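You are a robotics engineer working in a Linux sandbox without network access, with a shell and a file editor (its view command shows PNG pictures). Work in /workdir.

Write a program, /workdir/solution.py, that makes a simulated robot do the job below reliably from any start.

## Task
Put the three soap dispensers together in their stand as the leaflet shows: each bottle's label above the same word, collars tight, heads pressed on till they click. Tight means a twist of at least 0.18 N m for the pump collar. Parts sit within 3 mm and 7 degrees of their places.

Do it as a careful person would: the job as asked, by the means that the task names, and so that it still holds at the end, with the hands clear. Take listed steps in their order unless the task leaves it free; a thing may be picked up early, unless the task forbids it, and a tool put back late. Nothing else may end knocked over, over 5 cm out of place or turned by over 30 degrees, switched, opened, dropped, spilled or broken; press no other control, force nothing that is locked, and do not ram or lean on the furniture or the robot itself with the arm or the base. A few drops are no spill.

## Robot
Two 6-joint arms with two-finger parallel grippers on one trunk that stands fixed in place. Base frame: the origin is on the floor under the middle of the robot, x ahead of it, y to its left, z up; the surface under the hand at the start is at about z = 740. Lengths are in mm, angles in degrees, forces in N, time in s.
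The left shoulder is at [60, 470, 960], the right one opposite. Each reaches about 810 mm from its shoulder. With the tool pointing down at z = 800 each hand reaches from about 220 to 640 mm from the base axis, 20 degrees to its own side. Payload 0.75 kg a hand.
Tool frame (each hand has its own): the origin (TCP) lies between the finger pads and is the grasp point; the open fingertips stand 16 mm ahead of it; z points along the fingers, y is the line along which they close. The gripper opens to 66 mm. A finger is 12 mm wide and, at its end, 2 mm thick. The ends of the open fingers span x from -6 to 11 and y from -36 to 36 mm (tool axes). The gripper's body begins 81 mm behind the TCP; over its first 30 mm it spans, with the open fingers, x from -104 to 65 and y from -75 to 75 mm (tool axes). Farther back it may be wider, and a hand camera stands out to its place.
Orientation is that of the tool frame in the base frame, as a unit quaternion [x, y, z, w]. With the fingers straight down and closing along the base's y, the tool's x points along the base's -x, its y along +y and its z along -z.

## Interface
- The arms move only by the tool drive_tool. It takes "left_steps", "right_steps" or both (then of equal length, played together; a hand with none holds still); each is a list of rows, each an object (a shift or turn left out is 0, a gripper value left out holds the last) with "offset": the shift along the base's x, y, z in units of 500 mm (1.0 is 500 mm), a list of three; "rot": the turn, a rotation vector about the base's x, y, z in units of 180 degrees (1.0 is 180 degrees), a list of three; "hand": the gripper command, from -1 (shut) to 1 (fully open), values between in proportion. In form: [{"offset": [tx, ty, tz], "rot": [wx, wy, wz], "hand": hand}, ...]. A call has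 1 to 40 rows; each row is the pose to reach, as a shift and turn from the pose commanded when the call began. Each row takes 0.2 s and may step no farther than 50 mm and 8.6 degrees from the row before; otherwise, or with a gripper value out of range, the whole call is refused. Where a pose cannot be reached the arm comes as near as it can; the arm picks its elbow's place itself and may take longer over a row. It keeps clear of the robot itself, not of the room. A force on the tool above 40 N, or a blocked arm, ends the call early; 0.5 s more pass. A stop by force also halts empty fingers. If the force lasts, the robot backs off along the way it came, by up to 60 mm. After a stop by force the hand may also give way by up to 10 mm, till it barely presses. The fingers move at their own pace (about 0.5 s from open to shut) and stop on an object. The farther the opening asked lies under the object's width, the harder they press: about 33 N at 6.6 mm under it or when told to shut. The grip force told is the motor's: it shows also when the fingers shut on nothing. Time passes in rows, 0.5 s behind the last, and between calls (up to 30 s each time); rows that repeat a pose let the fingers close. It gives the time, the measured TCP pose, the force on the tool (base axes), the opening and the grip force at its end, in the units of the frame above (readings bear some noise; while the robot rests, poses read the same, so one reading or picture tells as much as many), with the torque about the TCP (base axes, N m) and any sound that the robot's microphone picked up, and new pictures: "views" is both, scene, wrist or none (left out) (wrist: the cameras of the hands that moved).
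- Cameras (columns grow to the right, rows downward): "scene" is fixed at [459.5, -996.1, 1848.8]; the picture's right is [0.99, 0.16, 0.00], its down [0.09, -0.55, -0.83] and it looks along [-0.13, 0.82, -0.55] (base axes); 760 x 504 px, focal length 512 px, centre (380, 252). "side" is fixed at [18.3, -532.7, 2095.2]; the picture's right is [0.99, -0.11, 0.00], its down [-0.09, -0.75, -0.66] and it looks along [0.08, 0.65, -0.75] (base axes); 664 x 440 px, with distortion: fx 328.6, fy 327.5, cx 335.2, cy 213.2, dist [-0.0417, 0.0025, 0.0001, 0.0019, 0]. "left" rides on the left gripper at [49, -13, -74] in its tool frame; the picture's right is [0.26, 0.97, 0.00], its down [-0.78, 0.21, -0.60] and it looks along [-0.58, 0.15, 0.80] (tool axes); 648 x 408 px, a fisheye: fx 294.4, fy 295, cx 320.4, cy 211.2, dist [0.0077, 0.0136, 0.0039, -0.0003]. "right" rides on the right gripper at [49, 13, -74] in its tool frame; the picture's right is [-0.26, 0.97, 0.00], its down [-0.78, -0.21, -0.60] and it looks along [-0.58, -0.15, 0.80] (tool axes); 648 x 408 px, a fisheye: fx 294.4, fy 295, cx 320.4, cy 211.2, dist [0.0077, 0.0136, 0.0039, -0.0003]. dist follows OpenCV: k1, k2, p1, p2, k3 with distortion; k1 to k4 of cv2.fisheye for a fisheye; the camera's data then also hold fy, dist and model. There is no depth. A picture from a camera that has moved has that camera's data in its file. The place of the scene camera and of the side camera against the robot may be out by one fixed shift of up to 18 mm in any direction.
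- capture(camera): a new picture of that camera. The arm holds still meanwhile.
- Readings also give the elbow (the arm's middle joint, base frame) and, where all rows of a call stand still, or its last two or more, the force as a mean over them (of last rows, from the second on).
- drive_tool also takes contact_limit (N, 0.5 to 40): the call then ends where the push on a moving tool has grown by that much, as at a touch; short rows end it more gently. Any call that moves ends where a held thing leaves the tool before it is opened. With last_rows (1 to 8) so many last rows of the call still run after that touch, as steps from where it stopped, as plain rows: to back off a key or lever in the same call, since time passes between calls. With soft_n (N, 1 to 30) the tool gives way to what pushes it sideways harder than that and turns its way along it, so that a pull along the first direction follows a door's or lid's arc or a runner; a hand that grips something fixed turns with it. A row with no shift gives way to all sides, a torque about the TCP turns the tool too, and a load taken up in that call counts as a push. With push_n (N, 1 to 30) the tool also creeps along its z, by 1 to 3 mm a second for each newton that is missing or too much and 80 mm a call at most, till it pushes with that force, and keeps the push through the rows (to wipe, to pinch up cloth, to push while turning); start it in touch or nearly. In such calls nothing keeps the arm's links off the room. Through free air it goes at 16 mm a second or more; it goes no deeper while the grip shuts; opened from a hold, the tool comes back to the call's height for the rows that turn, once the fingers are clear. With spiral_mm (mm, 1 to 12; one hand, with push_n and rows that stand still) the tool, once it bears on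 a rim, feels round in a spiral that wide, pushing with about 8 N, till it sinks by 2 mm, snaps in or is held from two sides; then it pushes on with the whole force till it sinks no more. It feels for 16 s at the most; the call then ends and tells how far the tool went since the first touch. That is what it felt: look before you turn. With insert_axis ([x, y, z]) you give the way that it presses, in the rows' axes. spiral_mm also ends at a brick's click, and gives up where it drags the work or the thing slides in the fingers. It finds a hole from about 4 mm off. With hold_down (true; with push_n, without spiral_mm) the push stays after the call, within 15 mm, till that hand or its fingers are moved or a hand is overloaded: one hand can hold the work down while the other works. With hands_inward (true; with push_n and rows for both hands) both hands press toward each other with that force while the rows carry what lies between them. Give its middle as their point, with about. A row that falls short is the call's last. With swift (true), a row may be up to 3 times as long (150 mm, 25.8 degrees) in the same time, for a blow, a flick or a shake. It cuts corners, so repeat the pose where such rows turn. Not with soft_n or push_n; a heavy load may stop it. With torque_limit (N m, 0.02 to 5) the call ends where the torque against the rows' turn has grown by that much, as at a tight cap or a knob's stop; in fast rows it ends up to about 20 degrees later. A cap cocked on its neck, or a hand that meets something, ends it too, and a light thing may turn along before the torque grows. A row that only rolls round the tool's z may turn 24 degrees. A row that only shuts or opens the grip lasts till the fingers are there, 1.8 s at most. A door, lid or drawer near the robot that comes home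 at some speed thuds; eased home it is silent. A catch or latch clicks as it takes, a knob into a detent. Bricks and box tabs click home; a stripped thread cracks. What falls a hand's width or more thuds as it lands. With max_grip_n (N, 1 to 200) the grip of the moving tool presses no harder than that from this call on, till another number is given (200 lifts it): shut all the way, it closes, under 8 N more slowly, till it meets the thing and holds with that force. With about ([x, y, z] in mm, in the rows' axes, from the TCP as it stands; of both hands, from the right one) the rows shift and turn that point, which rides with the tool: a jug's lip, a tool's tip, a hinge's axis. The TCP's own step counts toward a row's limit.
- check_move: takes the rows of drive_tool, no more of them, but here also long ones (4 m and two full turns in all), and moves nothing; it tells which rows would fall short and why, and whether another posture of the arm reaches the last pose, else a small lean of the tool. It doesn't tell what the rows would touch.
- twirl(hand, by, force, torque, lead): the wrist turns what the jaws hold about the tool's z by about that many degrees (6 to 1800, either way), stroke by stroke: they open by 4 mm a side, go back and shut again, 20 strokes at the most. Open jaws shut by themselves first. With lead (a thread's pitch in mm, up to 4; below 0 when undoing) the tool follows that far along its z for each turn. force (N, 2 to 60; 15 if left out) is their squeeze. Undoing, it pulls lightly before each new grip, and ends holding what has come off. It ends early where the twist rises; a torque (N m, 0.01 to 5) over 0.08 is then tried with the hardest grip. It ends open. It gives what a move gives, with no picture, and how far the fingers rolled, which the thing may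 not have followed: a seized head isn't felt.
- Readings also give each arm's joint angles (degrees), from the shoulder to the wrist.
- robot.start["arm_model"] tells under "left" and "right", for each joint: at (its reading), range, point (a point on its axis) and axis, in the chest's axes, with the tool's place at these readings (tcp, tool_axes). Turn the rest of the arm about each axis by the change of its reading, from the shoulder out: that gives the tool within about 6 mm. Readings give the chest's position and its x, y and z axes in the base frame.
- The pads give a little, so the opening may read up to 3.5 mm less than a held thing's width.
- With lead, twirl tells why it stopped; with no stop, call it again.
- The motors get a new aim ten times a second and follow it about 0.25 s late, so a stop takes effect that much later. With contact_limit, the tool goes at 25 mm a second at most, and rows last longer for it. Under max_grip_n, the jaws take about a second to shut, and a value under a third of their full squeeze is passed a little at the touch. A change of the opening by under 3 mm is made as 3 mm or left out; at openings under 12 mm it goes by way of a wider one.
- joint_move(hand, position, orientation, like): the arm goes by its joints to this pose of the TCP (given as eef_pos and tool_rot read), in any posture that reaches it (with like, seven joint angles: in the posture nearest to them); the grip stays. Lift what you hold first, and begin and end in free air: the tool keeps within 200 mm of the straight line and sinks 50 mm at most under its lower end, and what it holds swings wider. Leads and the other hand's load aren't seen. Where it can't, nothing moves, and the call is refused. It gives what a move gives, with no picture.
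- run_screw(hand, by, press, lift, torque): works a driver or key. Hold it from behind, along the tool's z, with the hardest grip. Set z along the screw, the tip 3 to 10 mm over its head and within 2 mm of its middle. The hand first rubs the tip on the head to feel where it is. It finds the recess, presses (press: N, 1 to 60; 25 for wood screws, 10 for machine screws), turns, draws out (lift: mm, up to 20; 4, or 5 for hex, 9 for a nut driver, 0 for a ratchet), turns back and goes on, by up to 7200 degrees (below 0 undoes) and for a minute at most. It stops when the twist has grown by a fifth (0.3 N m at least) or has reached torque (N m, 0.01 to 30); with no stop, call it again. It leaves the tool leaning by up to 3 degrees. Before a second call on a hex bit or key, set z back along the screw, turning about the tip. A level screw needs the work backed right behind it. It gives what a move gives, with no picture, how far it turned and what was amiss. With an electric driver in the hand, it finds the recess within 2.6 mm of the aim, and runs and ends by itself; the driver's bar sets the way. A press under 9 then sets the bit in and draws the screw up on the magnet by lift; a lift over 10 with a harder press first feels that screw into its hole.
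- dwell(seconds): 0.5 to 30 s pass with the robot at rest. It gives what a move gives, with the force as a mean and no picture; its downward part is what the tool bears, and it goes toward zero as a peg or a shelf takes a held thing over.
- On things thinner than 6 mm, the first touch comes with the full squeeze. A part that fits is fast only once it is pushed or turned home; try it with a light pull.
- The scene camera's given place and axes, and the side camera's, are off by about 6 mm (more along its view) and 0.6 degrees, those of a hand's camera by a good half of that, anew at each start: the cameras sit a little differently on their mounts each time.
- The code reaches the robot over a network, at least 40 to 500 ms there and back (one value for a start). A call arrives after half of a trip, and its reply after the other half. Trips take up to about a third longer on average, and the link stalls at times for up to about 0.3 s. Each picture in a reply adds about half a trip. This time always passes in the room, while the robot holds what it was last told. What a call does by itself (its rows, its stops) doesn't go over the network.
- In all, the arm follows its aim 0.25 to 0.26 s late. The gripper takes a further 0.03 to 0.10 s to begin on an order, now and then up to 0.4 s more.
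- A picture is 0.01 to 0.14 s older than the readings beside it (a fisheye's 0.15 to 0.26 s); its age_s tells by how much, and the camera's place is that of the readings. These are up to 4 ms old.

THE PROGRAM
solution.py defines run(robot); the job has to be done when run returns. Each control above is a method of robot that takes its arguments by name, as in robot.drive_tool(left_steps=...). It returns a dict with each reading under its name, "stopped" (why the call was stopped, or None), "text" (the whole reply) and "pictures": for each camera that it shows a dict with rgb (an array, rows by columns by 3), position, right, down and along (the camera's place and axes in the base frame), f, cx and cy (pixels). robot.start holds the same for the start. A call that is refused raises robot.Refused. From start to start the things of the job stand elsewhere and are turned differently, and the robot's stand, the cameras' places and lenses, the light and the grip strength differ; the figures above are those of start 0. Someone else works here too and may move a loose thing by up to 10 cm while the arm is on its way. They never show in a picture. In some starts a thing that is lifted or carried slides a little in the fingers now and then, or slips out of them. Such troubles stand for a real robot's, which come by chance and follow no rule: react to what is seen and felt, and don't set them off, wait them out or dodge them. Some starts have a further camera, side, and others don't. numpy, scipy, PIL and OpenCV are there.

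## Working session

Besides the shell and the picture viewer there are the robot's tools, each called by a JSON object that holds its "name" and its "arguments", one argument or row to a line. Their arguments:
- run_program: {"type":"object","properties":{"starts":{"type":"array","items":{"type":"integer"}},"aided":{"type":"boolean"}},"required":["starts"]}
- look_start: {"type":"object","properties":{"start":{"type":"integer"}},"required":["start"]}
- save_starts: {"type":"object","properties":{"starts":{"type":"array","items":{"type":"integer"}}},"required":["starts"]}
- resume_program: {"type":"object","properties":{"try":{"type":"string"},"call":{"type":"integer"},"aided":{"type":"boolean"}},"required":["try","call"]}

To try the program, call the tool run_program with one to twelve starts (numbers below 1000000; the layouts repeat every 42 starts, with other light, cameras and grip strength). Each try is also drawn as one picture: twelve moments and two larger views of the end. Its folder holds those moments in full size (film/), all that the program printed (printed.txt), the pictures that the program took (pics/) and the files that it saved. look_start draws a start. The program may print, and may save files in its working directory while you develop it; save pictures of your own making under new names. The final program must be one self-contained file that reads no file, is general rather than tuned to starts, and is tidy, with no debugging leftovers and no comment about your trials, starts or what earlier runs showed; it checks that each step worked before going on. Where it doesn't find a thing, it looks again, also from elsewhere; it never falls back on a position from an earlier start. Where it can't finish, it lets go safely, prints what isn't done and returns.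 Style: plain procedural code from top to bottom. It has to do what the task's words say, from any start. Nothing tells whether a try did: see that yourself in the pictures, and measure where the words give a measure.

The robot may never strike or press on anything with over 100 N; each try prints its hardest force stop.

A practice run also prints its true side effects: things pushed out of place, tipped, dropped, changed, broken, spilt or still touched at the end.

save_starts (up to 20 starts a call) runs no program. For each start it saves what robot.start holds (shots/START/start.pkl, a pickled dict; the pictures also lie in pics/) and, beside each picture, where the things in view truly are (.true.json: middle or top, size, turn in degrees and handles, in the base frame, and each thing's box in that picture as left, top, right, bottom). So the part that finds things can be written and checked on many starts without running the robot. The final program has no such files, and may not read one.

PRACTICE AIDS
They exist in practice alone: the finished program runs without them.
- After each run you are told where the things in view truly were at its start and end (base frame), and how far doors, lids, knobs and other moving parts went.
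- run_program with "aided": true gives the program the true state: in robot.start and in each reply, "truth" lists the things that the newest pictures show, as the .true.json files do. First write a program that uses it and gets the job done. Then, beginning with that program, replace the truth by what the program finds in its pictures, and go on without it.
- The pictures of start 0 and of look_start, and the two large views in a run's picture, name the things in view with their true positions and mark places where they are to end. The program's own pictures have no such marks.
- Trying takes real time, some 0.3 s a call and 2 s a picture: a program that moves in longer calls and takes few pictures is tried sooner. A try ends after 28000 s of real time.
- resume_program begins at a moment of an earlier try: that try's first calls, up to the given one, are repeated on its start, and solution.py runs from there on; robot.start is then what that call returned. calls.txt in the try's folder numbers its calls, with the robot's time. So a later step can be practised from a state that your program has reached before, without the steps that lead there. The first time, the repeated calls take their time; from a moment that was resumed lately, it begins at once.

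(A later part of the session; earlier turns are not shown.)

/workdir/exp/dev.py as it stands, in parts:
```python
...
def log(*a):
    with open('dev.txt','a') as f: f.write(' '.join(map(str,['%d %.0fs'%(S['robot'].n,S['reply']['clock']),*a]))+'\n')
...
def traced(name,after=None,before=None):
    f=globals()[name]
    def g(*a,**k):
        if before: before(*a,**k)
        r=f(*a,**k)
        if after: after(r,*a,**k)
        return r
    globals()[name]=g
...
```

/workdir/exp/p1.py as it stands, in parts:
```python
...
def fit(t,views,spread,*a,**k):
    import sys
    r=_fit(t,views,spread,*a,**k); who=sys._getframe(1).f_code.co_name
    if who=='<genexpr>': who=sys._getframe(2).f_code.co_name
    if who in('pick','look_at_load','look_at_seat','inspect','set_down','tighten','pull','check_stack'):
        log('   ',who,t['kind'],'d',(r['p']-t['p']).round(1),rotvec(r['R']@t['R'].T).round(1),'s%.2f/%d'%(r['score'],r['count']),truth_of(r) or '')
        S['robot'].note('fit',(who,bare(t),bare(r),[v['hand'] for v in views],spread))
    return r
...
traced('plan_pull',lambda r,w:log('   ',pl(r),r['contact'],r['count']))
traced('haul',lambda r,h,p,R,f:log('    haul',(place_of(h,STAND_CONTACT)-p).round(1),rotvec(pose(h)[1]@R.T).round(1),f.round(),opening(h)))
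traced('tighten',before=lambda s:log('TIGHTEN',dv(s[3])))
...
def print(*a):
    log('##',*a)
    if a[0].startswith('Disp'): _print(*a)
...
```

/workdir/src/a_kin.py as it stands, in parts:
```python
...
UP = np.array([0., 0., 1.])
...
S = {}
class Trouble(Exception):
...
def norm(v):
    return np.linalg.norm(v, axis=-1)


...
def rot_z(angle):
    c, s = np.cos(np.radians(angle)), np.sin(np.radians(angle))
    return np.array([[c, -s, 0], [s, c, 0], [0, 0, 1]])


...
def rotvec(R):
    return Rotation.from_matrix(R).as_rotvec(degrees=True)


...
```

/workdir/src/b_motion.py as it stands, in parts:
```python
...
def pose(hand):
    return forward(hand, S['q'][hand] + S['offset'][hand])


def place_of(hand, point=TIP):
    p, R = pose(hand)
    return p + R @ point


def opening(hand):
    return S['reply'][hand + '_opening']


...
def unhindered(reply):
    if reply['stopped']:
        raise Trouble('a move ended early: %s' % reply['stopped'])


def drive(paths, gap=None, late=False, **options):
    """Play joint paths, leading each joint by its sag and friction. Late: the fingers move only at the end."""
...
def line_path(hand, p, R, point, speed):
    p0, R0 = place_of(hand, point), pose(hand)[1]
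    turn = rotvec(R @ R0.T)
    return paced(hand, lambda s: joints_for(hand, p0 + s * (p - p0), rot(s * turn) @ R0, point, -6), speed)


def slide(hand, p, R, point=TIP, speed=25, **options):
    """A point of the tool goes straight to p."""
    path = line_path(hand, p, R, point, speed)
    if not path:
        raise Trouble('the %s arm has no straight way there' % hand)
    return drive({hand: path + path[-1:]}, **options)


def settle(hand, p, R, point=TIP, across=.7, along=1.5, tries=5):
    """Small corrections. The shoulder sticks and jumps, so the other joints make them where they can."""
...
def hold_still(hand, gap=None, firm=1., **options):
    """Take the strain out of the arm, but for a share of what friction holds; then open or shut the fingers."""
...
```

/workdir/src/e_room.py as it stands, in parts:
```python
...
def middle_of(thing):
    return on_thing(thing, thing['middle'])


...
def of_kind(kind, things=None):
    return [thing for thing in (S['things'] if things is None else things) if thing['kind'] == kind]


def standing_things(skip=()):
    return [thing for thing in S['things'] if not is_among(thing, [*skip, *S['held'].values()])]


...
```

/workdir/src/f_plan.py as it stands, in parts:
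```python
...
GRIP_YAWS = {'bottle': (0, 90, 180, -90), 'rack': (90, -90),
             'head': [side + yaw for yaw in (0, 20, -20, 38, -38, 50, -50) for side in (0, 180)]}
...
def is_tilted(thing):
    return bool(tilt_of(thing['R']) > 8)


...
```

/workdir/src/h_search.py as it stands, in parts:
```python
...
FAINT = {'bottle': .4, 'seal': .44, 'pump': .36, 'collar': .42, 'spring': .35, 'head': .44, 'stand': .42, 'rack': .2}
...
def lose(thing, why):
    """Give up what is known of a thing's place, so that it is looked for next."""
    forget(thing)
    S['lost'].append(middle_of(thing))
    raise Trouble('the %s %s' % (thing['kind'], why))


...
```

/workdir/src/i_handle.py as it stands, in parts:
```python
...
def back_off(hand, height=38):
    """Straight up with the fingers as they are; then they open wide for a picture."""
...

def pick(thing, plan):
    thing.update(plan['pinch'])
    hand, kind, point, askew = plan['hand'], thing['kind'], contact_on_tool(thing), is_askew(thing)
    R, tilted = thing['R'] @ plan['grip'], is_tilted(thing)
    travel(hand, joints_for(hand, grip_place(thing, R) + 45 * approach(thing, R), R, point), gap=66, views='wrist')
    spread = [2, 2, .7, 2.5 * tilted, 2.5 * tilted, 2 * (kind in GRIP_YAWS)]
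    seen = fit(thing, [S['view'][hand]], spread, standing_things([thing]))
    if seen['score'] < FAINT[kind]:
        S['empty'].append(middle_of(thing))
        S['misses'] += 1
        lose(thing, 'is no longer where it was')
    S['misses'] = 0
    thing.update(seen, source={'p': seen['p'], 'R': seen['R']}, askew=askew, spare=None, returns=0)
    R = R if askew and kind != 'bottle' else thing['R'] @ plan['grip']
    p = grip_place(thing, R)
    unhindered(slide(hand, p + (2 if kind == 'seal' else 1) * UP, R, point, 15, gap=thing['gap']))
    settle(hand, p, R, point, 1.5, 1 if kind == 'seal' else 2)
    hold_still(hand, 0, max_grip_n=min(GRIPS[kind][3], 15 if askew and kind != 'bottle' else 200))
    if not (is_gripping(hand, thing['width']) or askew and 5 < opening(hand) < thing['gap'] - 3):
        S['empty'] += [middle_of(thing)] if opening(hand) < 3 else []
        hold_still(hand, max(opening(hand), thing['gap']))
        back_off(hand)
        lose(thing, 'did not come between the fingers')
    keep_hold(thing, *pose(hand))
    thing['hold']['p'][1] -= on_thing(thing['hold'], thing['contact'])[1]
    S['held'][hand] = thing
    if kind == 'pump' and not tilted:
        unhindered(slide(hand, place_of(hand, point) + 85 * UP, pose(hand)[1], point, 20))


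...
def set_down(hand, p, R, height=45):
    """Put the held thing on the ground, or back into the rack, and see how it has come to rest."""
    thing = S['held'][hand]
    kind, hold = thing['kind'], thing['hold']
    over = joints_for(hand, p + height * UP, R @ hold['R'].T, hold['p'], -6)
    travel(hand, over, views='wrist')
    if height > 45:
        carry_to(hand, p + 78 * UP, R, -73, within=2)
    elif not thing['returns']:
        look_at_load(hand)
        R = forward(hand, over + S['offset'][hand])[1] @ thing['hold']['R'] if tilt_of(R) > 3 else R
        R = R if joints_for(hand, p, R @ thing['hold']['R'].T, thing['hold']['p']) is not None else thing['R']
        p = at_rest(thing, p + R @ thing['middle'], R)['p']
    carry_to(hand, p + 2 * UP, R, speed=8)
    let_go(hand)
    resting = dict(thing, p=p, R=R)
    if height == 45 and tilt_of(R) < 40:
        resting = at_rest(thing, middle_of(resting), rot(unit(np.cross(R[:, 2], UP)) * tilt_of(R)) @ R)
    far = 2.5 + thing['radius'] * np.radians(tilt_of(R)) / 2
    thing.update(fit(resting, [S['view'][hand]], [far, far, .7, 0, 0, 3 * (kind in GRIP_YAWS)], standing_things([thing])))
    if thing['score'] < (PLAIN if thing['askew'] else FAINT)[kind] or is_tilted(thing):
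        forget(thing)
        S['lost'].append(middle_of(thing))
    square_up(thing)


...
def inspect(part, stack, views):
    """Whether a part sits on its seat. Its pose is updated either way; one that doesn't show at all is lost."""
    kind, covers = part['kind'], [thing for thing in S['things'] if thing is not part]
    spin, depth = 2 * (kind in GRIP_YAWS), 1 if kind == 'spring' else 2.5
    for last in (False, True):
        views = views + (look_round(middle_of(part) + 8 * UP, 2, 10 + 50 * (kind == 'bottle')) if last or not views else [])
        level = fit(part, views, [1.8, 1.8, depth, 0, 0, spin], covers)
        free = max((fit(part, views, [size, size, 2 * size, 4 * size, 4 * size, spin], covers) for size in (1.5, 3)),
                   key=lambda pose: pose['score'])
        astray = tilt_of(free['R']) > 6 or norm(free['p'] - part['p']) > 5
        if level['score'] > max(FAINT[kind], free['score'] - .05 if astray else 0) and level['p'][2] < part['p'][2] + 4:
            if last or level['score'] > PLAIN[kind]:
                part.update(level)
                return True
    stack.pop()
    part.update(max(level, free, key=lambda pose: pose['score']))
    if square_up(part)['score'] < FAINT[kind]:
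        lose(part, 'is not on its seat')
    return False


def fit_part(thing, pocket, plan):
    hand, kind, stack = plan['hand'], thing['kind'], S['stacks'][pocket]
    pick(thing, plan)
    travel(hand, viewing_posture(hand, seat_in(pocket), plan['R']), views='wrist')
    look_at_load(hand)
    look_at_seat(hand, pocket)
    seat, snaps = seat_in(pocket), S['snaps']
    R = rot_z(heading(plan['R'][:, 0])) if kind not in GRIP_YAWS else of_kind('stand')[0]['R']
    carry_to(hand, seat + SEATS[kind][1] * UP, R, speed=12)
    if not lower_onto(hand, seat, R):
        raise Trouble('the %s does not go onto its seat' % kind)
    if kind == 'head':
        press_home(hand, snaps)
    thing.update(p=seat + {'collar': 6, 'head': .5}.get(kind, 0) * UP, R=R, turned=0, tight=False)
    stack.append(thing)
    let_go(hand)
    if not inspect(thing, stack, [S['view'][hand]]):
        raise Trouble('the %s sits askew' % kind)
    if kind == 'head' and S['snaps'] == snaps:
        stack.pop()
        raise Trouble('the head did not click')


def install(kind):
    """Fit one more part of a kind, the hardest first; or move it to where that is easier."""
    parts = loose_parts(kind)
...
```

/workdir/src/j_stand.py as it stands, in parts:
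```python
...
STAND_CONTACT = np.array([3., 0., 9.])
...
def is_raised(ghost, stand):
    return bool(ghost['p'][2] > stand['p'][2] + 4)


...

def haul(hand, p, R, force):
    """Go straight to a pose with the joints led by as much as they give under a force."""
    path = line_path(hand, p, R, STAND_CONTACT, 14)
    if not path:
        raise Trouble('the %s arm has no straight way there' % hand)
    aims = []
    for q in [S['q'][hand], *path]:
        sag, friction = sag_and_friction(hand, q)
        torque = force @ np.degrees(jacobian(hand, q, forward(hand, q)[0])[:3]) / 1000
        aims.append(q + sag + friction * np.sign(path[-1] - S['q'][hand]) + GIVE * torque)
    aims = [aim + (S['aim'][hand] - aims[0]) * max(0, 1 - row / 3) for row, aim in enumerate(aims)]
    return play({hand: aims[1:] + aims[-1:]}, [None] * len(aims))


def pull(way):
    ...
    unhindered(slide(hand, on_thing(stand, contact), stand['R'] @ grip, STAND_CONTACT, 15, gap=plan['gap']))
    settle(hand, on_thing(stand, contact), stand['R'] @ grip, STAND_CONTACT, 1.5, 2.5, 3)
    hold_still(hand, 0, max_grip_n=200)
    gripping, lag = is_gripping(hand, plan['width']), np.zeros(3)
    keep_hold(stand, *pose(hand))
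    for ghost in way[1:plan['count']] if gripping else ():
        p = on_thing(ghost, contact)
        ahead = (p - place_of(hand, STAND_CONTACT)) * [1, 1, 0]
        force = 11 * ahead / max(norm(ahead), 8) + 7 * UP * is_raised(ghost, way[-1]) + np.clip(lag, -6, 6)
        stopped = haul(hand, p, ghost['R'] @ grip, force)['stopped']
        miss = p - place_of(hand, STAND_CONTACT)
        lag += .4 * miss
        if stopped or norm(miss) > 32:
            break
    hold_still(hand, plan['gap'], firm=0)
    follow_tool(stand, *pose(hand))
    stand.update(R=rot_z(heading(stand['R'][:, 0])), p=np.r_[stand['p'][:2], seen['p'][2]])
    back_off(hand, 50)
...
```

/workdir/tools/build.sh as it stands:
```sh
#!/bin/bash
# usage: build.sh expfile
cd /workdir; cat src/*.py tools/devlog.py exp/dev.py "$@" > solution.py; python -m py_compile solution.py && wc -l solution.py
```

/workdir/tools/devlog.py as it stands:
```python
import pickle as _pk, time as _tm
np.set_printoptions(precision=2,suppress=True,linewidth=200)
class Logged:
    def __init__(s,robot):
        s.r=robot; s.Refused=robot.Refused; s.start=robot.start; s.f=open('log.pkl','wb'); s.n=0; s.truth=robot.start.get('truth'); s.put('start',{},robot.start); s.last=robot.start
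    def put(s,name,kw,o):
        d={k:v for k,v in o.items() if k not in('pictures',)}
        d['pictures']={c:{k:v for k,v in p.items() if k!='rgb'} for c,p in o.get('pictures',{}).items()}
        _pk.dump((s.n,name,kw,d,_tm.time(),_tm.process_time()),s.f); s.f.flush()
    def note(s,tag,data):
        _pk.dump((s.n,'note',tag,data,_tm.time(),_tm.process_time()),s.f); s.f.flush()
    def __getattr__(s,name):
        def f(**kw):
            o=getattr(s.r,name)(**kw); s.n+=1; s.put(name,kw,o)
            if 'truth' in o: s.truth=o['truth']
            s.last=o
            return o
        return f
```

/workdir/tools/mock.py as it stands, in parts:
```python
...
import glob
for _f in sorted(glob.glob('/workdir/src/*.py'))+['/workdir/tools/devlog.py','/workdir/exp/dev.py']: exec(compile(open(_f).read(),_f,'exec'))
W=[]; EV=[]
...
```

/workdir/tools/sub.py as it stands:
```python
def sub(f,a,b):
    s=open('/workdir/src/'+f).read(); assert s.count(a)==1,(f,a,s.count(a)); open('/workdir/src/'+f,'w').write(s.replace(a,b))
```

```bash
cd /workdir; cp -r src src_old8; cat tools/sub.py; cat exp/r1.py exp/p1.py; python - <<'E'
import sys; sys.path.insert(0,'tools')
from sub import sub
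sub('src/j_stand.py',"""def haul(hand, p, R, force):
    \"\"\"Go straight to a pose with the joints led by as much as they give under a force.\"\"\"
    path = line_path(hand, p, R, STAND_CONTACT, 14)""","""def haul(hand, p, R, force, speed):
    \"\"\"Go straight to a pose with the joints led by as much as they give under a force.\"\"\"
    path = line_path(hand, p, R, STAND_CONTACT, speed)""")
sub('src/j_stand.py',"""    aims = [aim + (S['aim'][hand] - aims[0]) * max(0, 1 - row / 3) for row, aim in enumerate(aims)]
""","""    aims = [aim + (S['aim'][hand] - aims[0]) * max(0, 1 - row / max(3, len(path) / 2)) for row, aim in enumerate(aims)]
    aims.append(aims[-1] if len(path) > 2 else aim)
""" if False else """    aims = [aim + (S['aim'][hand] - aims[0]) * max(0, 1 - row / max(3, len(path) / 2)) for row, aim in enumerate(aims)]
""")
sub('src/j_stand.py',"""        force = 11 * ahead / max(norm(ahead), 8) + 7 * UP * is_raised(ghost, way[-1]) + np.clip(lag, -6, 6)
        stopped = haul(hand, p, ghost['R'] @ grip, force)['stopped']""","""        force = 11 * ahead / max(norm(ahead), 8) + 10 * UP * is_raised(ghost, way[-1]) + np.clip(lag, -6, 6)
        stopped = haul(hand, p, ghost['R'] @ grip, force, 2.5 if is_raised(way[1], way[0]) else 14)['stopped']""")
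sub('exp/dev.py',"traced('haul',lambda r,h,p,R,f:log('    haul',(place_of(h,STAND_CONTACT)-p).round(1),rotvec(pose(h)[1]@R.T).round(1),f.round(),opening(h)))","traced('haul',lambda r,h,p,R,f,v:log('    haul',(place_of(h,STAND_CONTACT)-p).round(1),rotvec(pose(h)[1]@R.T).round(1),f.round(),opening(h),'F',np.round(r[h+'_ft_force'])))")

sub('src/i_handle.py',"""def pick(thing, plan):""","""def fit_anew(thing, views, spread, covers):
    \"\"\"As fit. The cap of an upright head matches whichever way its spout is thought to point, so all ways are tried.\"\"\"
    seen = fit(thing, views, spread, covers)
    if thing['kind'] != 'head' or is_tilted(seen):
        return seen
    ways = [fit(dict(seen, R=seen['R'] @ rot_z(yaw)), views, [1.5, 1.5, .5, 0, 0, 8], covers, 4) for yaw in range(0, 360, 24)]
    best = max(ways, key=lambda way: way['score'])
    return fit(best, views, spread, covers) if best['score'] > max(seen['score'], ways[0]['score']) + .04 else seen


def pick(thing, plan):""")
sub('src/i_handle.py',"""    seen = fit(thing, [S['view'][hand]], spread, standing_things([thing]))
    if seen['score'] < FAINT[kind]:
        S['empty'].append(middle_of(thing))
        S['misses'] += 1
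        lose(thing, 'is no longer where it was')
    S['misses'] = 0
    thing.update(seen, source={'p': seen['p'], 'R': seen['R']}, askew=askew, spare=None, returns=0)
""","""    seen = fit_anew(thing, [S['view'][hand]], spread, standing_things([thing]))
    if seen['score'] < FAINT[kind]:
        S['empty'].append(middle_of(thing))
        S['misses'] += 1
        lose(thing, 'is no longer where it was')
    S['misses'], turn = 0, norm(rotvec(seen['R'] @ thing['R'].T))
    thing.update(seen, source={'p': seen['p'], 'R': seen['R']}, askew=askew, spare=None, returns=0)
    if turn > 12 and not tilted:
        raise Trouble('the %s is turned otherwise than was thought' % kind)
""")
sub('src/i_handle.py',"""    thing.update(fit(resting, [S['view'][hand]], [far, far, .7, 0, 0, 3 * (kind in GRIP_YAWS)], standing_things([thing])))
""","""    spread = [far, far, .7, 0, 0, 3 * (kind in GRIP_YAWS)]
    thing.update(fit_anew(resting, [S['view'][hand]], spread, standing_things([thing])))
""")
sub('src/i_handle.py',"""        level = fit(part, views, [1.8, 1.8, depth, 0, 0, spin], covers)
""","""        level = fit_anew(part, views, [1.8, 1.8, depth, 0, 0, 2 * spin], covers)
""")
sub('src/i_handle.py',"""def fit_part(thing, pocket, plan):""","""def spout_error(head):
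    return rotvec(head['R'] @ of_kind('stand')[0]['R'].T)[2]


def aim_spout(hand, stack):
    \"\"\"Take a head that is on by the same grip as before, and turn it till its spout points the stand's way.\"\"\"
    head, hold = stack[-1], stack[-1]['hold']
    R = head['R'] @ hold['R'].T
    unhindered(slide(hand, head['p'], R, hold['p'], 12, gap=head['gap']))
    settle(hand, head['p'], R, hold['p'], 1, 2, 3)
    hold_still(hand, 0, max_grip_n=10)
    path = line_path(hand, place_of(hand, hold['p']), rot_z(-spout_error(head)) @ pose(hand)[1], hold['p'], 2)
    if path:
        drive({hand: path + path[-1:]})
    hold_still(hand, head['gap'], firm=0)
    back_off(hand)
    head['R'] = of_kind('stand')[0]['R']
    if not inspect(head, stack, [S['view'][hand]]):
        raise Trouble('the head sits askew')


def fit_part(thing, pocket, plan):""")
sub('src/i_handle.py',"""        raise Trouble('the head did not click')
""","""        raise Trouble('the head did not click')
    for _ in range(3):
        if kind == 'head' and abs(spout_error(thing)) > 3.5:
            aim_spout(hand, stack)
""")
sub('exp/dev.py',"    if who=='<genexpr>': who=sys._getframe(2).f_code.co_name\n","    if who in('<genexpr>','fit_anew') and sys._getframe(2).f_code.co_name!='fit_anew' and len(a)<2: who=sys._getframe(2).f_code.co_name\n")
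E
sed -n '/^def haul/,/^def pull/p' src/j_stand.py; grep -n "def rise" -A22 src/e_room.py; grep -n "def travel" -A30 src/e_room.py
```

```text
def sub(f,a,b):
    s=open('/workdir/src/'+f).read(); assert s.count(a)==1,(f,a,s.count(a)); open('/workdir/src/'+f,'w').write(s.replace(a,b))
MOST_TROUBLES=7
CAP=1000
class Stop(Exception): pass
_nm=next_move
def next_move():
    if S['reply']['clock']>CAP and not any(t is not None for t in S['held'].values()): log('CAP'); S['troubles']=99; return
    _nm()
def virtual(t,k):
    log('VIRTUAL',say(t)); t['virtual']=True
    S['stacks'][k].append(dict(t,p=seat_in(k),tight=True))
_loose=loose_parts
def loose_parts(kind): return [t for t in _loose(kind) if not t.get('virtual')]
_fit_part=fit_part
def fit_part(t,k,p):
    if t['kind']=='bottle': return _fit_part(t,k,p)
    if t['kind']!='pump' and inside_board(t['p'])<8 and not t.get('moved'):
        plan=plan_relay(t); t['moved']=1
        if plan['cost']<np.inf: return relay(t,plan)
    virtual(t,k)
_install=install
def install(kind):
    for t in loose_parts(kind):
        if kind!='bottle' and not is_tilted(t) and (kind=='pump' or inside_board(t['p'])>8 and t['p'][0]<590):
            return virtual(t,[k for k,s in enumerate(S['stacks']) if len(s)==STEPS.index(kind)][0])
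    _install(kind)
def final_report(): pass
def dv(t): return '%s %s s%.2f'%(say(t),truth_of(t),t.get('score',0))
def pl(p): return 'inf' if p['cost']==np.inf else '%s cost %.0f grip %.0f/%.0f'%(p['hand'],p['cost'],heading(-p['grip'][:,0]),tilt_of(-p['grip'])*np.sign(-p['grip'][2,0]+1e-9))
_fit=fit
def fit(t,views,spread,*a,**k):
    import sys
    r=_fit(t,views,spread,*a,**k); who=sys._getframe(1).f_code.co_name
    if who=='<genexpr>': who=sys._getframe(2).f_code.co_name
    if who in('pick','look_at_load','look_at_seat','inspect','set_down','tighten','pull','check_stack'):
        log('   ',who,t['kind'],'d',(r['p']-t['p']).round(1),rotvec(r['R']@t['R'].T).round(1),'s%.2f/%d'%(r['score'],r['count']),truth_of(r) or '')
        S['robot'].note('fit',(who,bare(t),bare(r),[v['hand'] for v in views],spread))
    return r
traced('fit_part',before=lambda t,k,p:log('FIT',dv(t),'pocket',k,pl(p),'cpu %.0f'%_tm.process_time()))
traced('relay',before=lambda t,p:log('RELAY',dv(t),pl(p),'to',p['p'].round(),'lean %.0f'%tilt_of(p['R']),'cpu %.0f'%_tm.process_time()))
traced('pull',before=lambda w:log('PULL',dv(w[0]),'to',say(w[-1])))
traced('plan_pull',lambda r,w:log('   ',pl(r),r['contact'],r['count']))
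traced('haul',lambda r,h,p,R,f:log('    haul',(place_of(h,STAND_CONTACT)-p).round(1),rotvec(pose(h)[1]@R.T).round(1),f.round(),opening(h)))
traced('tighten',before=lambda s:log('TIGHTEN',dv(s[3])))
traced('turn_collar',lambda r,h,c,a,s,**k:log('    turn %.0f'%c['turned'],'twist %.2f'%twist_felt(h),opening(h),(place_of(h,np.array([0,0,16.]))-c['p']).round(1),'STOP' if r else ''))
traced('carry_to',lambda r,h,p,R,level=0.,speed=10,within=0.:log('    carry %.0f'%p[2],(place_of(h,on_thing(S['held'][h]['hold'],level*UP))-p-level*R[:,2]).round(1)))
traced('is_gripping',lambda r,h,w:log('    grip',opening(h),r))
traced('put_back',before=lambda h:log('PUT BACK',h))
traced('look_again',before=lambda:log('LOOK AGAIN',S['lost']))
traced('bear_down',lambda r,h,f,*a,**k:log('    press',f,place_of(h)[2].round(1)))
traced('look_for_label',lambda r,b:log('    label',b['colour'],b['label'].round(2)))
_print=print
def print(*a):
    log('##',*a)
    if a[0].startswith('Disp'): _print(*a)
MOST_TROUBLES=9
_run=run
def run(robot):
    try: _run(Logged(robot))
    finally: scene('end')
    if S['robot'].truth: final_report()
def final_report():
    st=of_kind('stand')
    if st and any(S['stacks']):
        for k in (-1,1): look_round(on_thing(st[0],[0,45*k,110]),1,130)
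        for h in HANDS: park(h)
_trim=trim_aim
def trim_aim(h,goal):
    (p,R),(g,G)=forward(h,S['q'][h]),forward(h,goal); S['robot'].note('trim',(h,p-g,rotvec(G.T@R),S['trims'][h],goal))
    if norm(p-g)>6: log('   trim',h,(p-g).round(1),S['trims'][h])
    _trim(h,goal)
_nm0=next_move
def next_move():
    if S['reply']['clock']>2500 and not any(t is not None for t in S['held'].values()): log('CAP'); S['troubles']=99; return
    _nm0()
def haul(hand, p, R, force):
    """Go straight to a pose with the joints led by as much as they give under a force."""
    path = line_path(hand, p, R, STAND_CONTACT, 14)
    if not path:
        raise Trouble('the %s arm has no straight way there' % hand)
    aims = []
    for q in [S['q'][hand], *path]:
        sag, friction = sag_and_friction(hand, q)
        torque = force @ np.degrees(jacobian(hand, q, forward(hand, q)[0])[:3]) / 1000
        aims.append(q + sag + friction * np.sign(path[-1] - S['q'][hand]) + GIVE * torque)
    aims = [aim + (S['aim'][hand] - aims[0]) * max(0, 1 - row / 3) for row, aim in enumerate(aims)]
    return play({hand: aims[1:] + aims[-1:]}, [None] * len(aims))


def pull(way):
130:def rise(hand, **options):
131-    follow(hand, rising(hand, S['q'][hand], safe_level()), **options)
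132-
133-
134-def cross(hand, goal, **options):
135-    """Up over everything, across, and down to a posture."""
136-    start, level = S['q'][hand], safe_level()
137-    across = [lifted(hand, q, level) for q in np.linspace(start, goal, 24)]
138-    follow(hand, rising(hand, start, level) + across + rising(hand, goal, level)[::-1] + [goal], **options)
139-
140-
141-def parking(hand):
142-    return joints_for(hand, np.array([270, -470. * SIDE[hand], 990]), tool_frame(-10 * SIDE[hand]))
143-
144-
145-def is_parked(hand):
146-    return abs(parking(hand) - S['q'][hand]).max() < 5
147-
148-
149-def park(hand):
150-    if not is_parked(hand):
151-        cross(hand, parking(hand))
152-
154:def travel(hand, goal, **options):
155-    if goal is None:
156-        raise Trouble('the %s arm does not reach there' % hand)
157-    park(OTHER[hand])
158-    cross(hand, goal, **options)Traceback (most recent call last):
  File "<stdin>", line 3, in <module>
  File "/workdir/tools/sub.py", line 2, in sub
    s=open('/workdir/src/'+f).read(); assert s.count(a)==1,(f,a,s.count(a)); open('/workdir/src/'+f,'w').write(s.replace(a,b))
      ~~~~^^^^^^^^^^^^^^^^^^^
FileNotFoundError: [Errno 2] No such file or directory: '/workdir/src/src/j_stand.py'
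```

```bash
cd /workdir; python - <<'E'
import sys; sys.path.insert(0,'tools')
from sub import sub
sub('j_stand.py',"""def haul(hand, p, R, force):
    \"\"\"Go straight to a pose with the joints led by as much as they give under a force.\"\"\"
    path = line_path(hand, p, R, STAND_CONTACT, 14)""","""def haul(hand, p, R, force, speed):
    \"\"\"Go straight to a pose with the joints led by as much as they give under a force.\"\"\"
    path = line_path(hand, p, R, STAND_CONTACT, speed)""")
sub('j_stand.py',"""    aims = [aim + (S['aim'][hand] - aims[0]) * max(0, 1 - row / 3) for row, aim in enumerate(aims)]
""","""    aims = [aim + (S['aim'][hand] - aims[0]) * max(0, 1 - row / max(3, len(path) / 2)) for row, aim in enumerate(aims)]
""")
sub('j_stand.py',"""        force = 11 * ahead / max(norm(ahead), 8) + 7 * UP * is_raised(ghost, way[-1]) + np.clip(lag, -6, 6)
        stopped = haul(hand, p, ghost['R'] @ grip, force)['stopped']""","""        force = 11 * ahead / max(norm(ahead), 8) + 10 * UP * is_raised(ghost, way[-1]) + np.clip(lag, -6, 6)
        stopped = haul(hand, p, ghost['R'] @ grip, force, 2.5 if is_raised(way[1], way[0]) else 14)['stopped']""")
sub('../exp/dev.py',"traced('haul',lambda r,h,p,R,f:log('    haul',(place_of(h,STAND_CONTACT)-p).round(1),rotvec(pose(h)[1]@R.T).round(1),f.round(),opening(h)))","traced('haul',lambda r,h,p,R,f,v:log('    haul',(place_of(h,STAND_CONTACT)-p).round(1),rotvec(pose(h)[1]@R.T).round(1),f.round(),opening(h),'F',np.round(r[h+'_ft_force'])))") if 'haul' in open('exp/dev.py').read() else None
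print([f for f in ('exp/dev.py','exp/p1.py') if "'haul'" in open(f).read()])
s=open('exp/p1.py').read()
s=s.replace("traced('haul',lambda r,h,p,R,f:log('    haul',(place_of(h,STAND_CONTACT)-p).round(1),rotvec(pose(h)[1]@R.T).round(1),f.round(),opening(h)))","traced('haul',lambda r,h,p,R,f,v:log('    haul',(place_of(h,STAND_CONTACT)-p).round(1),rotvec(pose(h)[1]@R.T).round(1),f.round(),opening(h),'F',np.round(r[h+'_ft_force'])))")
s=s.replace("    if who=='<genexpr>': who=sys._getframe(2).f_code.co_name\n","    if who in('<genexpr>','fit_anew') and len(a)<2: who=sys._getframe(2).f_code.co_name\n")
s+="traced('aim_spout',before=lambda h,s:log('AIM %.1f'%spout_error(s[-1])))\n"
open('exp/p1.py','w').write(s)

sub('i_handle.py',"""def pick(thing, plan):""","""def fit_anew(thing, views, spread, covers):
    \"\"\"As fit. The cap of an upright head matches whichever way its spout is thought to point, so all ways are tried.\"\"\"
    seen = fit(thing, views, spread, covers)
    if thing['kind'] != 'head' or is_tilted(seen):
        return seen
    ways = [fit(dict(seen, R=seen['R'] @ rot_z(yaw)), views, [1.5, 1.5, .5, 0, 0, 8], covers, 4) for yaw in range(0, 360, 24)]
    best = max(ways, key=lambda way: way['score'])
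    return fit(best, views, spread, covers) if best['score'] > max(seen['score'], ways[0]['score']) + .04 else seen


def pick(thing, plan):""")
sub('i_handle.py',"""    seen = fit(thing, [S['view'][hand]], spread, standing_things([thing]))
    if seen['score'] < FAINT[kind]:
        S['empty'].append(middle_of(thing))
        S['misses'] += 1
        lose(thing, 'is no longer where it was')
    S['misses'] = 0
    thing.update(seen, source={'p': seen['p'], 'R': seen['R']}, askew=askew, spare=None, returns=0)
""","""    seen = fit_anew(thing, [S['view'][hand]], spread, standing_things([thing]))
    if seen['score'] < FAINT[kind]:
        S['empty'].append(middle_of(thing))
        S['misses'] += 1
        lose(thing, 'is no longer where it was')
    S['misses'], turn = 0, norm(rotvec(seen['R'] @ thing['R'].T))
    thing.update(seen, source={'p': seen['p'], 'R': seen['R']}, askew=askew, spare=None, returns=0)
    if turn > 12 and not tilted:
        raise Trouble('the %s is turned otherwise than was thought' % kind)
""")
sub('i_handle.py',"""    thing.update(fit(resting, [S['view'][hand]], [far, far, .7, 0, 0, 3 * (kind in GRIP_YAWS)], standing_things([thing])))
""","""    spread = [far, far, .7, 0, 0, 3 * (kind in GRIP_YAWS)]
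    thing.update(fit_anew(resting, [S['view'][hand]], spread, standing_things([thing])))
""")
sub('i_handle.py',"""        level = fit(part, views, [1.8, 1.8, depth, 0, 0, spin], covers)
""","""        level = fit_anew(part, views, [1.8, 1.8, depth, 0, 0, 2 * spin], covers)
""")
sub('i_handle.py',"""def fit_part(thing, pocket, plan):""","""def spout_error(head):
    return rotvec(head['R'] @ of_kind('stand')[0]['R'].T)[2]


def aim_spout(hand, stack):
    \"\"\"Take a head that is on by the same grip as before, and turn it till its spout points the stand's way.\"\"\"
    head, hold = stack[-1], stack[-1]['hold']
    R = head['R'] @ hold['R'].T
    unhindered(slide(hand, head['p'], R, hold['p'], 12, gap=head['gap']))
    settle(hand, head['p'], R, hold['p'], 1, 2, 3)
    hold_still(hand, 0, max_grip_n=10)
    path = line_path(hand, place_of(hand, hold['p']), rot_z(-spout_error(head)) @ pose(hand)[1], hold['p'], 2)
    if path:
        drive({hand: path + path[-1:]})
    hold_still(hand, head['gap'], firm=0)
    back_off(hand)
    head['R'] = of_kind('stand')[0]['R']
    if not inspect(head, stack, [S['view'][hand]]):
        raise Trouble('the head sits askew')


def fit_part(thing, pocket, plan):""")
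sub('i_handle.py',"""        raise Trouble('the head did not click')
""","""        raise Trouble('the head did not click')
    for _ in range(3):
        if kind == 'head' and abs(spout_error(thing)) > 3.5:
            aim_spout(hand, stack)
""")
E
cat > exp/t1.py <<'E'
_lo=lower_onto
def lower_onto(hand,seat,R):
    if S['held'][hand]['kind']=='head':
        S['nh']=S.get('nh',0)+1
        if S['nh']<3: R=rot_z([0,9,-14][S['nh']])@R
    return _lo(hand,seat,R)
E
cat src/e_room.py | sed -n 1,128p; cat tools/mock.py | head -80
```

```text
['exp/p1.py']


# ---------------------------------------------------------------- keeping clear of the room

FINGER_POINTS = np.vstack([np.linspace(low, high, count, endpoint=False).reshape(-1, 3)
                           for low, high, count in zip(FINGER, FINGER[1:], (7, 2, 1, 2))])
# The fingers' rail, the box on one side of it and the camera on the other.
PALM_POINTS = np.vstack([box_points((-28, 20), (-75, 75), (-100, -76), step=31),
                         box_points((0, 50), (-25, 25), (-35, 0), step=36) @ rot_y(25).T + [-105, 0, -92],
                         box_points((42, 67), (-24, 24), (-92, -69), step=30)])
ARM_RADIUS = 42
# The front and the top of the robot's own base.
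BASE_CORNER = np.array([185, 842])
BOARD_THICKNESS = 12
WRIST_REACH = 598


def middle_of(thing):
    return on_thing(thing, thing['middle'])


def is_among(thing, things):
    return any(thing is other for other in things)


def of_kind(kind, things=None):
    return [thing for thing in (S['things'] if things is None else things) if thing['kind'] == kind]


def standing_things(skip=()):
    return [thing for thing in S['things'] if not is_among(thing, [*skip, *S['held'].values()])]


def inside_board(points):
    """How far points lie inside the board's edges, seen from above."""
    return (SHAPES['board']['blocks'][0][1] - abs(in_thing(S['board'], points)))[..., :2].min(-1)


def ground_under(points, margin=0):
    return S['board']['p'][2] - BOARD_THICKNESS * (inside_board(points) < -margin)


def over_ground(points):
    """Heights over the board or the table, with a slope for the step between them."""
    return points[:, 2] - S['board']['p'][2] - np.clip(2 * inside_board(points) + 2, -BOARD_THICKNESS, 0)


def from_leaflets(points):
    return (points - S['leaflets'][0]) @ S['leaflets'][1]


def from_things(points, things, radius=0.):
    """The least distance between some balls and the things or the leaflets, up to 30 mm."""
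    radius = np.broadcast_to(radius, len(points))
    least = min(30, (from_leaflets(points) - radius).min())
    for thing in things:
        near = norm(points - middle_of(thing)) - radius < thing['radius'] + least
        if near.any():
            least = min(least, (distance(thing['shape'], in_thing(thing, points[near])) - radius[near]).min())
    return least


def hand_points(gap):
    finger = FINGER_POINTS + [0, gap / 2, 0]
    return np.vstack([finger, finger * [1, -1, 1], PALM_POINTS])


def clearance(hand, q, gap, things):
    """How far the arm stays above the ground, and from all else."""
    elbow, wrist, p, R, _ = links(hand, q + S['offset'][hand])
    points = hand_points(gap) @ R.T + p
    balls = np.vstack([np.linspace(p - 135 * R[:, 2], wrist, 3), np.linspace(wrist, elbow, 6)[1:]])
    radius = np.r_[np.zeros(len(points)), np.full(len(balls), ARM_RADIUS)]
    points = np.vstack([points, balls])
    from_base = (box_distance(points[:, ::2] - BASE_CORNER) - radius).min()
    return (over_ground(points) - radius).min(), min(from_base, from_things(points, things, radius))


def lifted(hand, q, level):
    """The same way of the tool with all that it carries above a level, drawn in from the leaflets and full stretch."""
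    p, R = forward(hand, q + S['offset'][hand])
    points, load = hand_points(opening(hand)), S['held'][hand]
    if load is not None:
        points = np.vstack([points, on_thing(load['hold'], load['skin'])])
    points = points @ R.T + p
    rise = max(0, level - points[:, 2].min())
    p = p + rise * UP
    away = S['leaflets'][1] * [1, 1, 0]
    p = p + away / norm(away) ** 2 * np.clip(25 - from_leaflets(points + rise * UP).min(), 0, rise / 2)
    wrist = p - WRIST_TO_TCP * R[:, 2] - shoulder(hand)
    reach = max(WRIST_REACH, norm(wrist - rise * UP))
    p = p - unit(wrist * [1, 1, 0]) * max(0, norm(wrist[:2]) - np.sqrt(reach ** 2 - wrist[2] ** 2))
    higher = inverse(hand, p, R)
    return q if higher is None or rise == 0 else np.clip(higher - S['offset'][hand], JOINT_LOW, JOINT_HIGH)


def safe_level():
    tops = [on_thing(thing, thing['skin'])[:, 2].max() for thing in standing_things()]
    return max(tops + [S['board']['p'][2] + 118]) + 22


def follow(hand, corners, **options):
    """Along a row of close postures, at an even pace with a gentle start and end."""
    corners, load = np.array([S['q'][hand], *corners]), S['held'][hand]
    speed = 14 if load is not None and load['kind'] == 'rack' else 33
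    frames = [forward(hand, q) for q in corners]
    steps = [max(norm(a[0] - b[0]) / speed, norm(rotvec(a[1] @ b[1].T)) / 6.5, abs(turn).max() / 11, 1e-6)
             for a, b, turn in zip(frames, frames[1:], np.diff(corners, axis=0))]
    along = np.r_[0, np.cumsum(steps)]
    for count in range(1, 400):
        pace = np.minimum(1, np.minimum(.4 * np.arange(1, count + 1), .2 * np.arange(count, 0, -1)))
        if pace.sum() >= along[-1]:
            break
    marks = np.cumsum(pace) / pace.sum() * along[-1]
    path = list(np.transpose([np.interp(marks, along, column) for column in corners.T])) + [corners[-1]]
    while len(path) > 40 and drive({hand: path[:30]})['whole']:
        path = path[30:]
    if len(path) <= 40 and drive({hand: path}, **options)['whole']:
        trim_aim(hand, corners[-1])
    unhindered(S['reply'])
    if norm(forward(hand, S['q'][hand])[0] - frames[-1][0]) > 25:
        raise Trouble('the %s arm did not get to its goal' % hand)


def rising(hand, q, level):
    low = forward(hand, q)[0][2] - 110
    return [lifted(hand, q, height) for height in np.linspace(min(low, level), level, 16)]

import sys,os,pickle,copy,time
os.environ['OPENBLAS_NUM_THREADS']='1'
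import glob
for _f in sorted(glob.glob('/workdir/src/*.py'))+['/workdir/tools/devlog.py','/workdir/exp/dev.py']: exec(compile(open(_f).read(),_f,'exec'))
W=[]; EV=[]
def sag_and_friction(h,q): return np.zeros(6),np.zeros(6)
GIVE=np.zeros(6)
def keep_view(h,p): S['view'][h]=dict(hand=h,tool=pose(h),eye=place_of(h,S['mount'][h][0]))
def true_of(t,r=14):
    c=[w for w in W if w['kind']==t['kind'] and norm(middle_of(w)-middle_of(t))<r]
    return min(c,key=lambda w:norm(middle_of(w)-middle_of(t))) if c else None
def fit(t,views,spread,covers=(),rounds=7,axes=None):
    w=true_of(t)
    if w is None: return dict(t,score=.1,count=100)
    R=w['R'] if t['kind'] in('bottle','head','stand') else rot(unit(np.cross(t['R'][:,2],w['R'][:,2]))*np.degrees(np.arccos(np.clip(t['R'][:,2]@w['R'][:,2],-1,1))))@t['R']
    if t['kind']=='spring' and t['R'][:,2]@w['R'][:,2]<0: R=t['R']
    return dict(t,p=middle_of(w)-R@t['middle'],R=R,score=.65,count=100)
def read_label(b,v): b['label']=np.array([1.,0,0,0])
def search(views):
    for w in W:
        if not any(true_of(t) is w for t in S['things']):
            t=dict(w,score=.6,label=np.array([1.,0,0,0])); S['things'].append(square_up(t) if t['kind'] not in('stand','rack') else t)
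def prepare(robot):
    S.update(robot=robot, q={}, aim={}, trims=dict.fromkeys(HANDS,0), mount={}, view={}, wood={}, held=dict.fromkeys(HANDS), snaps=0, surveys=1,troubles=0, misses=0, things=[], stacks=[[], [], []], lost=[], doubt=[], empty=[], failed=[], rack_home=None)
    for name, size in (('offset', 6), ('shift', 3), ('lean', 3)): S[name] = {hand: np.zeros(size) for hand in HANDS}
    S.update({k:SC[k] for k in('board','leaflets','table')}); S['mount']={h:(np.array([49,13.*SIDE[h],-74]),None) for h in HANDS}
    take(robot.start); S['aim']=dict(S['q']); return [1]
def press_home(h,s): S['snaps']+=1; true_of(dict(S['held'][h],p=place_of(h,S['held'][h]['hold']['p'])))['snap']=1
class M:
    class Refused(Exception): pass
    def __init__(s):
        s.c={'left':(np.array([330,60,1000.]),tool_frame(-10)),'right':(np.array([400,-330,960.]),tool_frame(-20,20))}; s.o=dict(clock=0,pictures={},text='',stopped=None); s.held={}; s.turn=0; s.worst={}
        for h in HANDS: s.o.update({h+'_eef_pos':list(s.c[h][0]),h+'_tool_rot':list(Rotation.from_matrix(s.c[h][1]).as_quat()),h+'_opening':66.})
        s.start=dict(s.o)
    def hit(s,what,v):
        if v<0 and v<s.worst.get(what,0)-1: s.worst[what]=v; log('   COLLISION',what,'%.1f'%v); EV.append('%s %.0f@%d'%(what,v,S['robot'].n))
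    def drive_tool(s,views=None,**kw):
        o=dict(s.o,pictures={},stopped=None,text='')
        for h in HANDS:
            rows=kw.get(h+'_steps')
            if not rows: continue
            assert 1<=len(rows)<=40,len(rows); p0,R0=s.c[h]; n=len(rows); o[h+'_wrist_torque']=[0,0,0]
            for r in rows:
                p,R=p0+500*np.array(r['offset']),rot(180*np.array(r['rot']))@R0; a=rotvec(R@s.c[h][1].T)
                assert norm(p-s.c[h][0])<50 and (norm(a)<8.6 or norm(a)<24 and norm(np.cross(a,R[:,2]))<.5),(norm(p-s.c[h][0]),a)
                s.c[h]=p,R; w=s.held.get(h); q=inverse(h,p,R)
                if np.any(q<JOINT_LOW-7) or np.any(q>JOINT_HIGH+7): s.hit('joint',-np.maximum(JOINT_LOW-q,q-JOINT_HIGH).max())
                if w is not None:
                    follow_tool(w,p,R)
                    if w['kind']=='collar' and w.get('on'):
                        w['tw']=w.get('tw',0)-a[2]; w['p']=w['on']-UP*min(6,w['tw']/120); w['R']=np.eye(3)
                        if w['tw']>728:
                            o[h+'_wrist_torque']=[0,0,(w['tw']-728)*.1]
                            if 'torque_limit' in kw: o['stopped']='torque'; break
                    else:
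                        sk=on_thing(w,w['skin']); s.hit('load-ground',over_ground(sk).min()+3); s.hit('load-leaflet',from_leaflets(sk).min()+6)
                        for u in W:
                            if u is not w and not(norm((u['p']-w['p'])[:2])<6 or w["kind"]=="pump" and u['kind']=='rack'): s.hit('%s-%s'%(w['kind'],u['kind']),distance(u['shape'],in_thing(u,sk)).min()+1)
                if 'hand' in r:
                    gap=33*(r['hand']+1)
                    if gap==0 and w is None:
                        import sys as _s
                        f=_s._getframe()
                        while f.f_code.co_name not in('pick','pull','tighten'): f=f.f_back
                        t=f.f_locals[{'pick':'thing','pull':'stand','tighten':'collar'}[f.f_code.co_name]]; w=true_of(t)
                        if w is not None: s.held[h]=w; keep_hold(w,p,R); gap=t['width']-1 if w['kind']!='stand' else 38 if abs(in_thing(w,p)[1])<90 else 19
                    elif gap==0: gap=o[h+'_opening']
                    elif w is not None:
                        del s.held[h]
                        if w['kind']=='stand': pass
                        elif w['p'][2]>S['board']['p'][2]+10 and tilt_of(w['R'])<5:
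                            if not w.get('on',np.zeros(1)).any() if 0 else 'on' not in w:
                                w['p']=w['p']-UP*{'bottle':2,'seal':3.2,'pump':2,'collar':1,'spring':3,'head':4.5}[w['kind']]; w['on']=w['p'].copy().view(np.ndarray).tolist()
                        elif tilt_of(w['R'])<45: w.update(at_rest(w,middle_of(w),rot(unit(np.cross(w['R'][:,2],UP))*tilt_of(w['R']))@w['R']))
                        elif tilt_of(w['R'])>165: w.update(at_rest(w,middle_of(w),w['R']))
                        elif w['kind']=='head': w.update(at_rest(w,middle_of(w),rot_z(heading(w['R'][:,2]))@rot_y(81)@rot_z(-76*np.sign(w['R'][2,1])*-1)))
                        else: w.update(at_rest(w,middle_of(w),rot_z(heading(w['R'][:,2]))@rot_y(90)))
                    o[h+'_opening']=gap
                ab,be=clearance(h,q,o[h+'_opening'],[u for u in W if u is not s.held.get(h)]); s.hit('ground',ab); s.hit('hand',be+1)
            o[h+'_eef_pos']=list(p); o[h+'_tool_rot']=list(Rotation.from_matrix(R).as_quat())
```

```bash
cd /workdir; python - <<'E'
import sys; sys.path.insert(0,'tools')
from sub import sub
sub('i_handle.py',"""                part.update(level)
                return True
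    stack.pop()
""","""                part.update(level)
                return True
    if part['clicked']:
        return True
    stack.pop()
""")
sub('i_handle.py',"""    thing.update(p=seat + {'collar': 6, 'head': .5}.get(kind, 0) * UP, R=R, turned=0, tight=False)
""","""    thing.update(p=seat + {'collar': 6, 'head': .5}.get(kind, 0) * UP, R=R, turned=0, tight=False,
                 clicked=kind == 'head' and S['snaps'] > snaps)
""")
sub('i_handle.py',"""    if kind == 'head' and S['snaps'] == snaps:
        stack.pop()""","""    if kind == 'head' and not thing['clicked']:
        stack.pop()""")
sub('i_handle.py',"""    if not inspect(head, stack, [S['view'][hand]]):
        raise Trouble('the head sits askew')
""","""    inspect(head, stack, [S['view'][hand]])
""")
E
sed -i "s/S\['stacks'\]\[k\].append(dict(t,p=seat_in(k),tight=True))/S['stacks'][k].append(dict(t,p=seat_in(k),tight=True,clicked=False))/" exp/r1.py
sed -i "s/while f.f_code.co_name not in('pick','pull','tighten')/while f.f_code.co_name not in('pick','pull','tighten','aim_spout')/; s/{'pick':'thing','pull':'stand','tighten':'collar'}/{'pick':'thing','pull':'stand','tighten':'collar','aim_spout':'head'}/" tools/mock.py
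ls /tmp/scene*.pkl | head -50 | tr '\n' ' '; (python tools/mock.py 29 & python tools/mock.py 31; wait) 2>&1 | tail; tools/build.sh exp/p1.py exp/t1.py
```

```text
/tmp/scene0.pkl /tmp/scene1.pkl /tmp/scene10.pkl /tmp/scene11.pkl /tmp/scene12.pkl /tmp/scene13.pkl /tmp/scene15.pkl /tmp/scene17.pkl /tmp/scene18.pkl /tmp/scene2.pkl /tmp/scene21.pkl /tmp/scene22.pkl /tmp/scene24.pkl /tmp/scene28.pkl /tmp/scene29.pkl /tmp/scene3.pkl /tmp/scene30.pkl /tmp/scene31.pkl /tmp/scene32.pkl /tmp/scene33.pkl /tmp/scene35.pkl /tmp/scene36.pkl /tmp/scene37.pkl /tmp/scene39.pkl /tmp/scene4.pkl /tmp/scene40.pkl /tmp/scene41.pkl /tmp/scene5.pkl /tmp/scene6.pkl /tmp/scene7.pkl /tmp/scene8.pkl   File "/workdir/src/j_stand.py", line 109, in pull
    stopped = haul(hand, p, ghost['R'] @ grip, force, 2.5 if is_raised(way[1], way[0]) else 14)['stopped']
              ~~~~^^^^^^^^^^^^^^^^^^^^^^^^^^^^^^^^^^^^^^^^^^^^^^^^^^^^^^^^^^^^^^^^^^^^^^^^^^^^^
  File "/workdir/exp/dev.py", line 17, in g
    if after: after(r,*a,**k)
              ~~~~~^^^^^^^^^^
  File "p1", line 16, in <lambda>
    if t['kind']=='spring' and t['R'][:,2]@w['R'][:,2]<0: R=t['R']
    
KeyError: 'left_ft_force'
2315 solution.py
```

```bash
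cd /workdir; sed -i "s/np.round(r\[h+'_ft_force'\])/np.round(r.get(h+'_ft_force',0))/" exp/p1.py; (python tools/mock.py 29 & python tools/mock.py 31; wait) 2>&1 | tail; tools/build.sh exp/p1.py exp/t1.py; python -c "
for k in (29,31,8,0,1,2,3,4,5,9,11,17): print(1218+k,end=',')"
```

```text
31 20 [6, 6, 6] relays 9 pulls 3 troubles 0 calls 370 t 892 cpu 44 []
29 20 [6, 6, 6] relays 12 pulls 2 troubles 0 calls 382 t 957 cpu 80 []
2315 solution.py
1247,1249,1226,1218,1219,1220,1221,1222,1223,1227,1229,1235,
```

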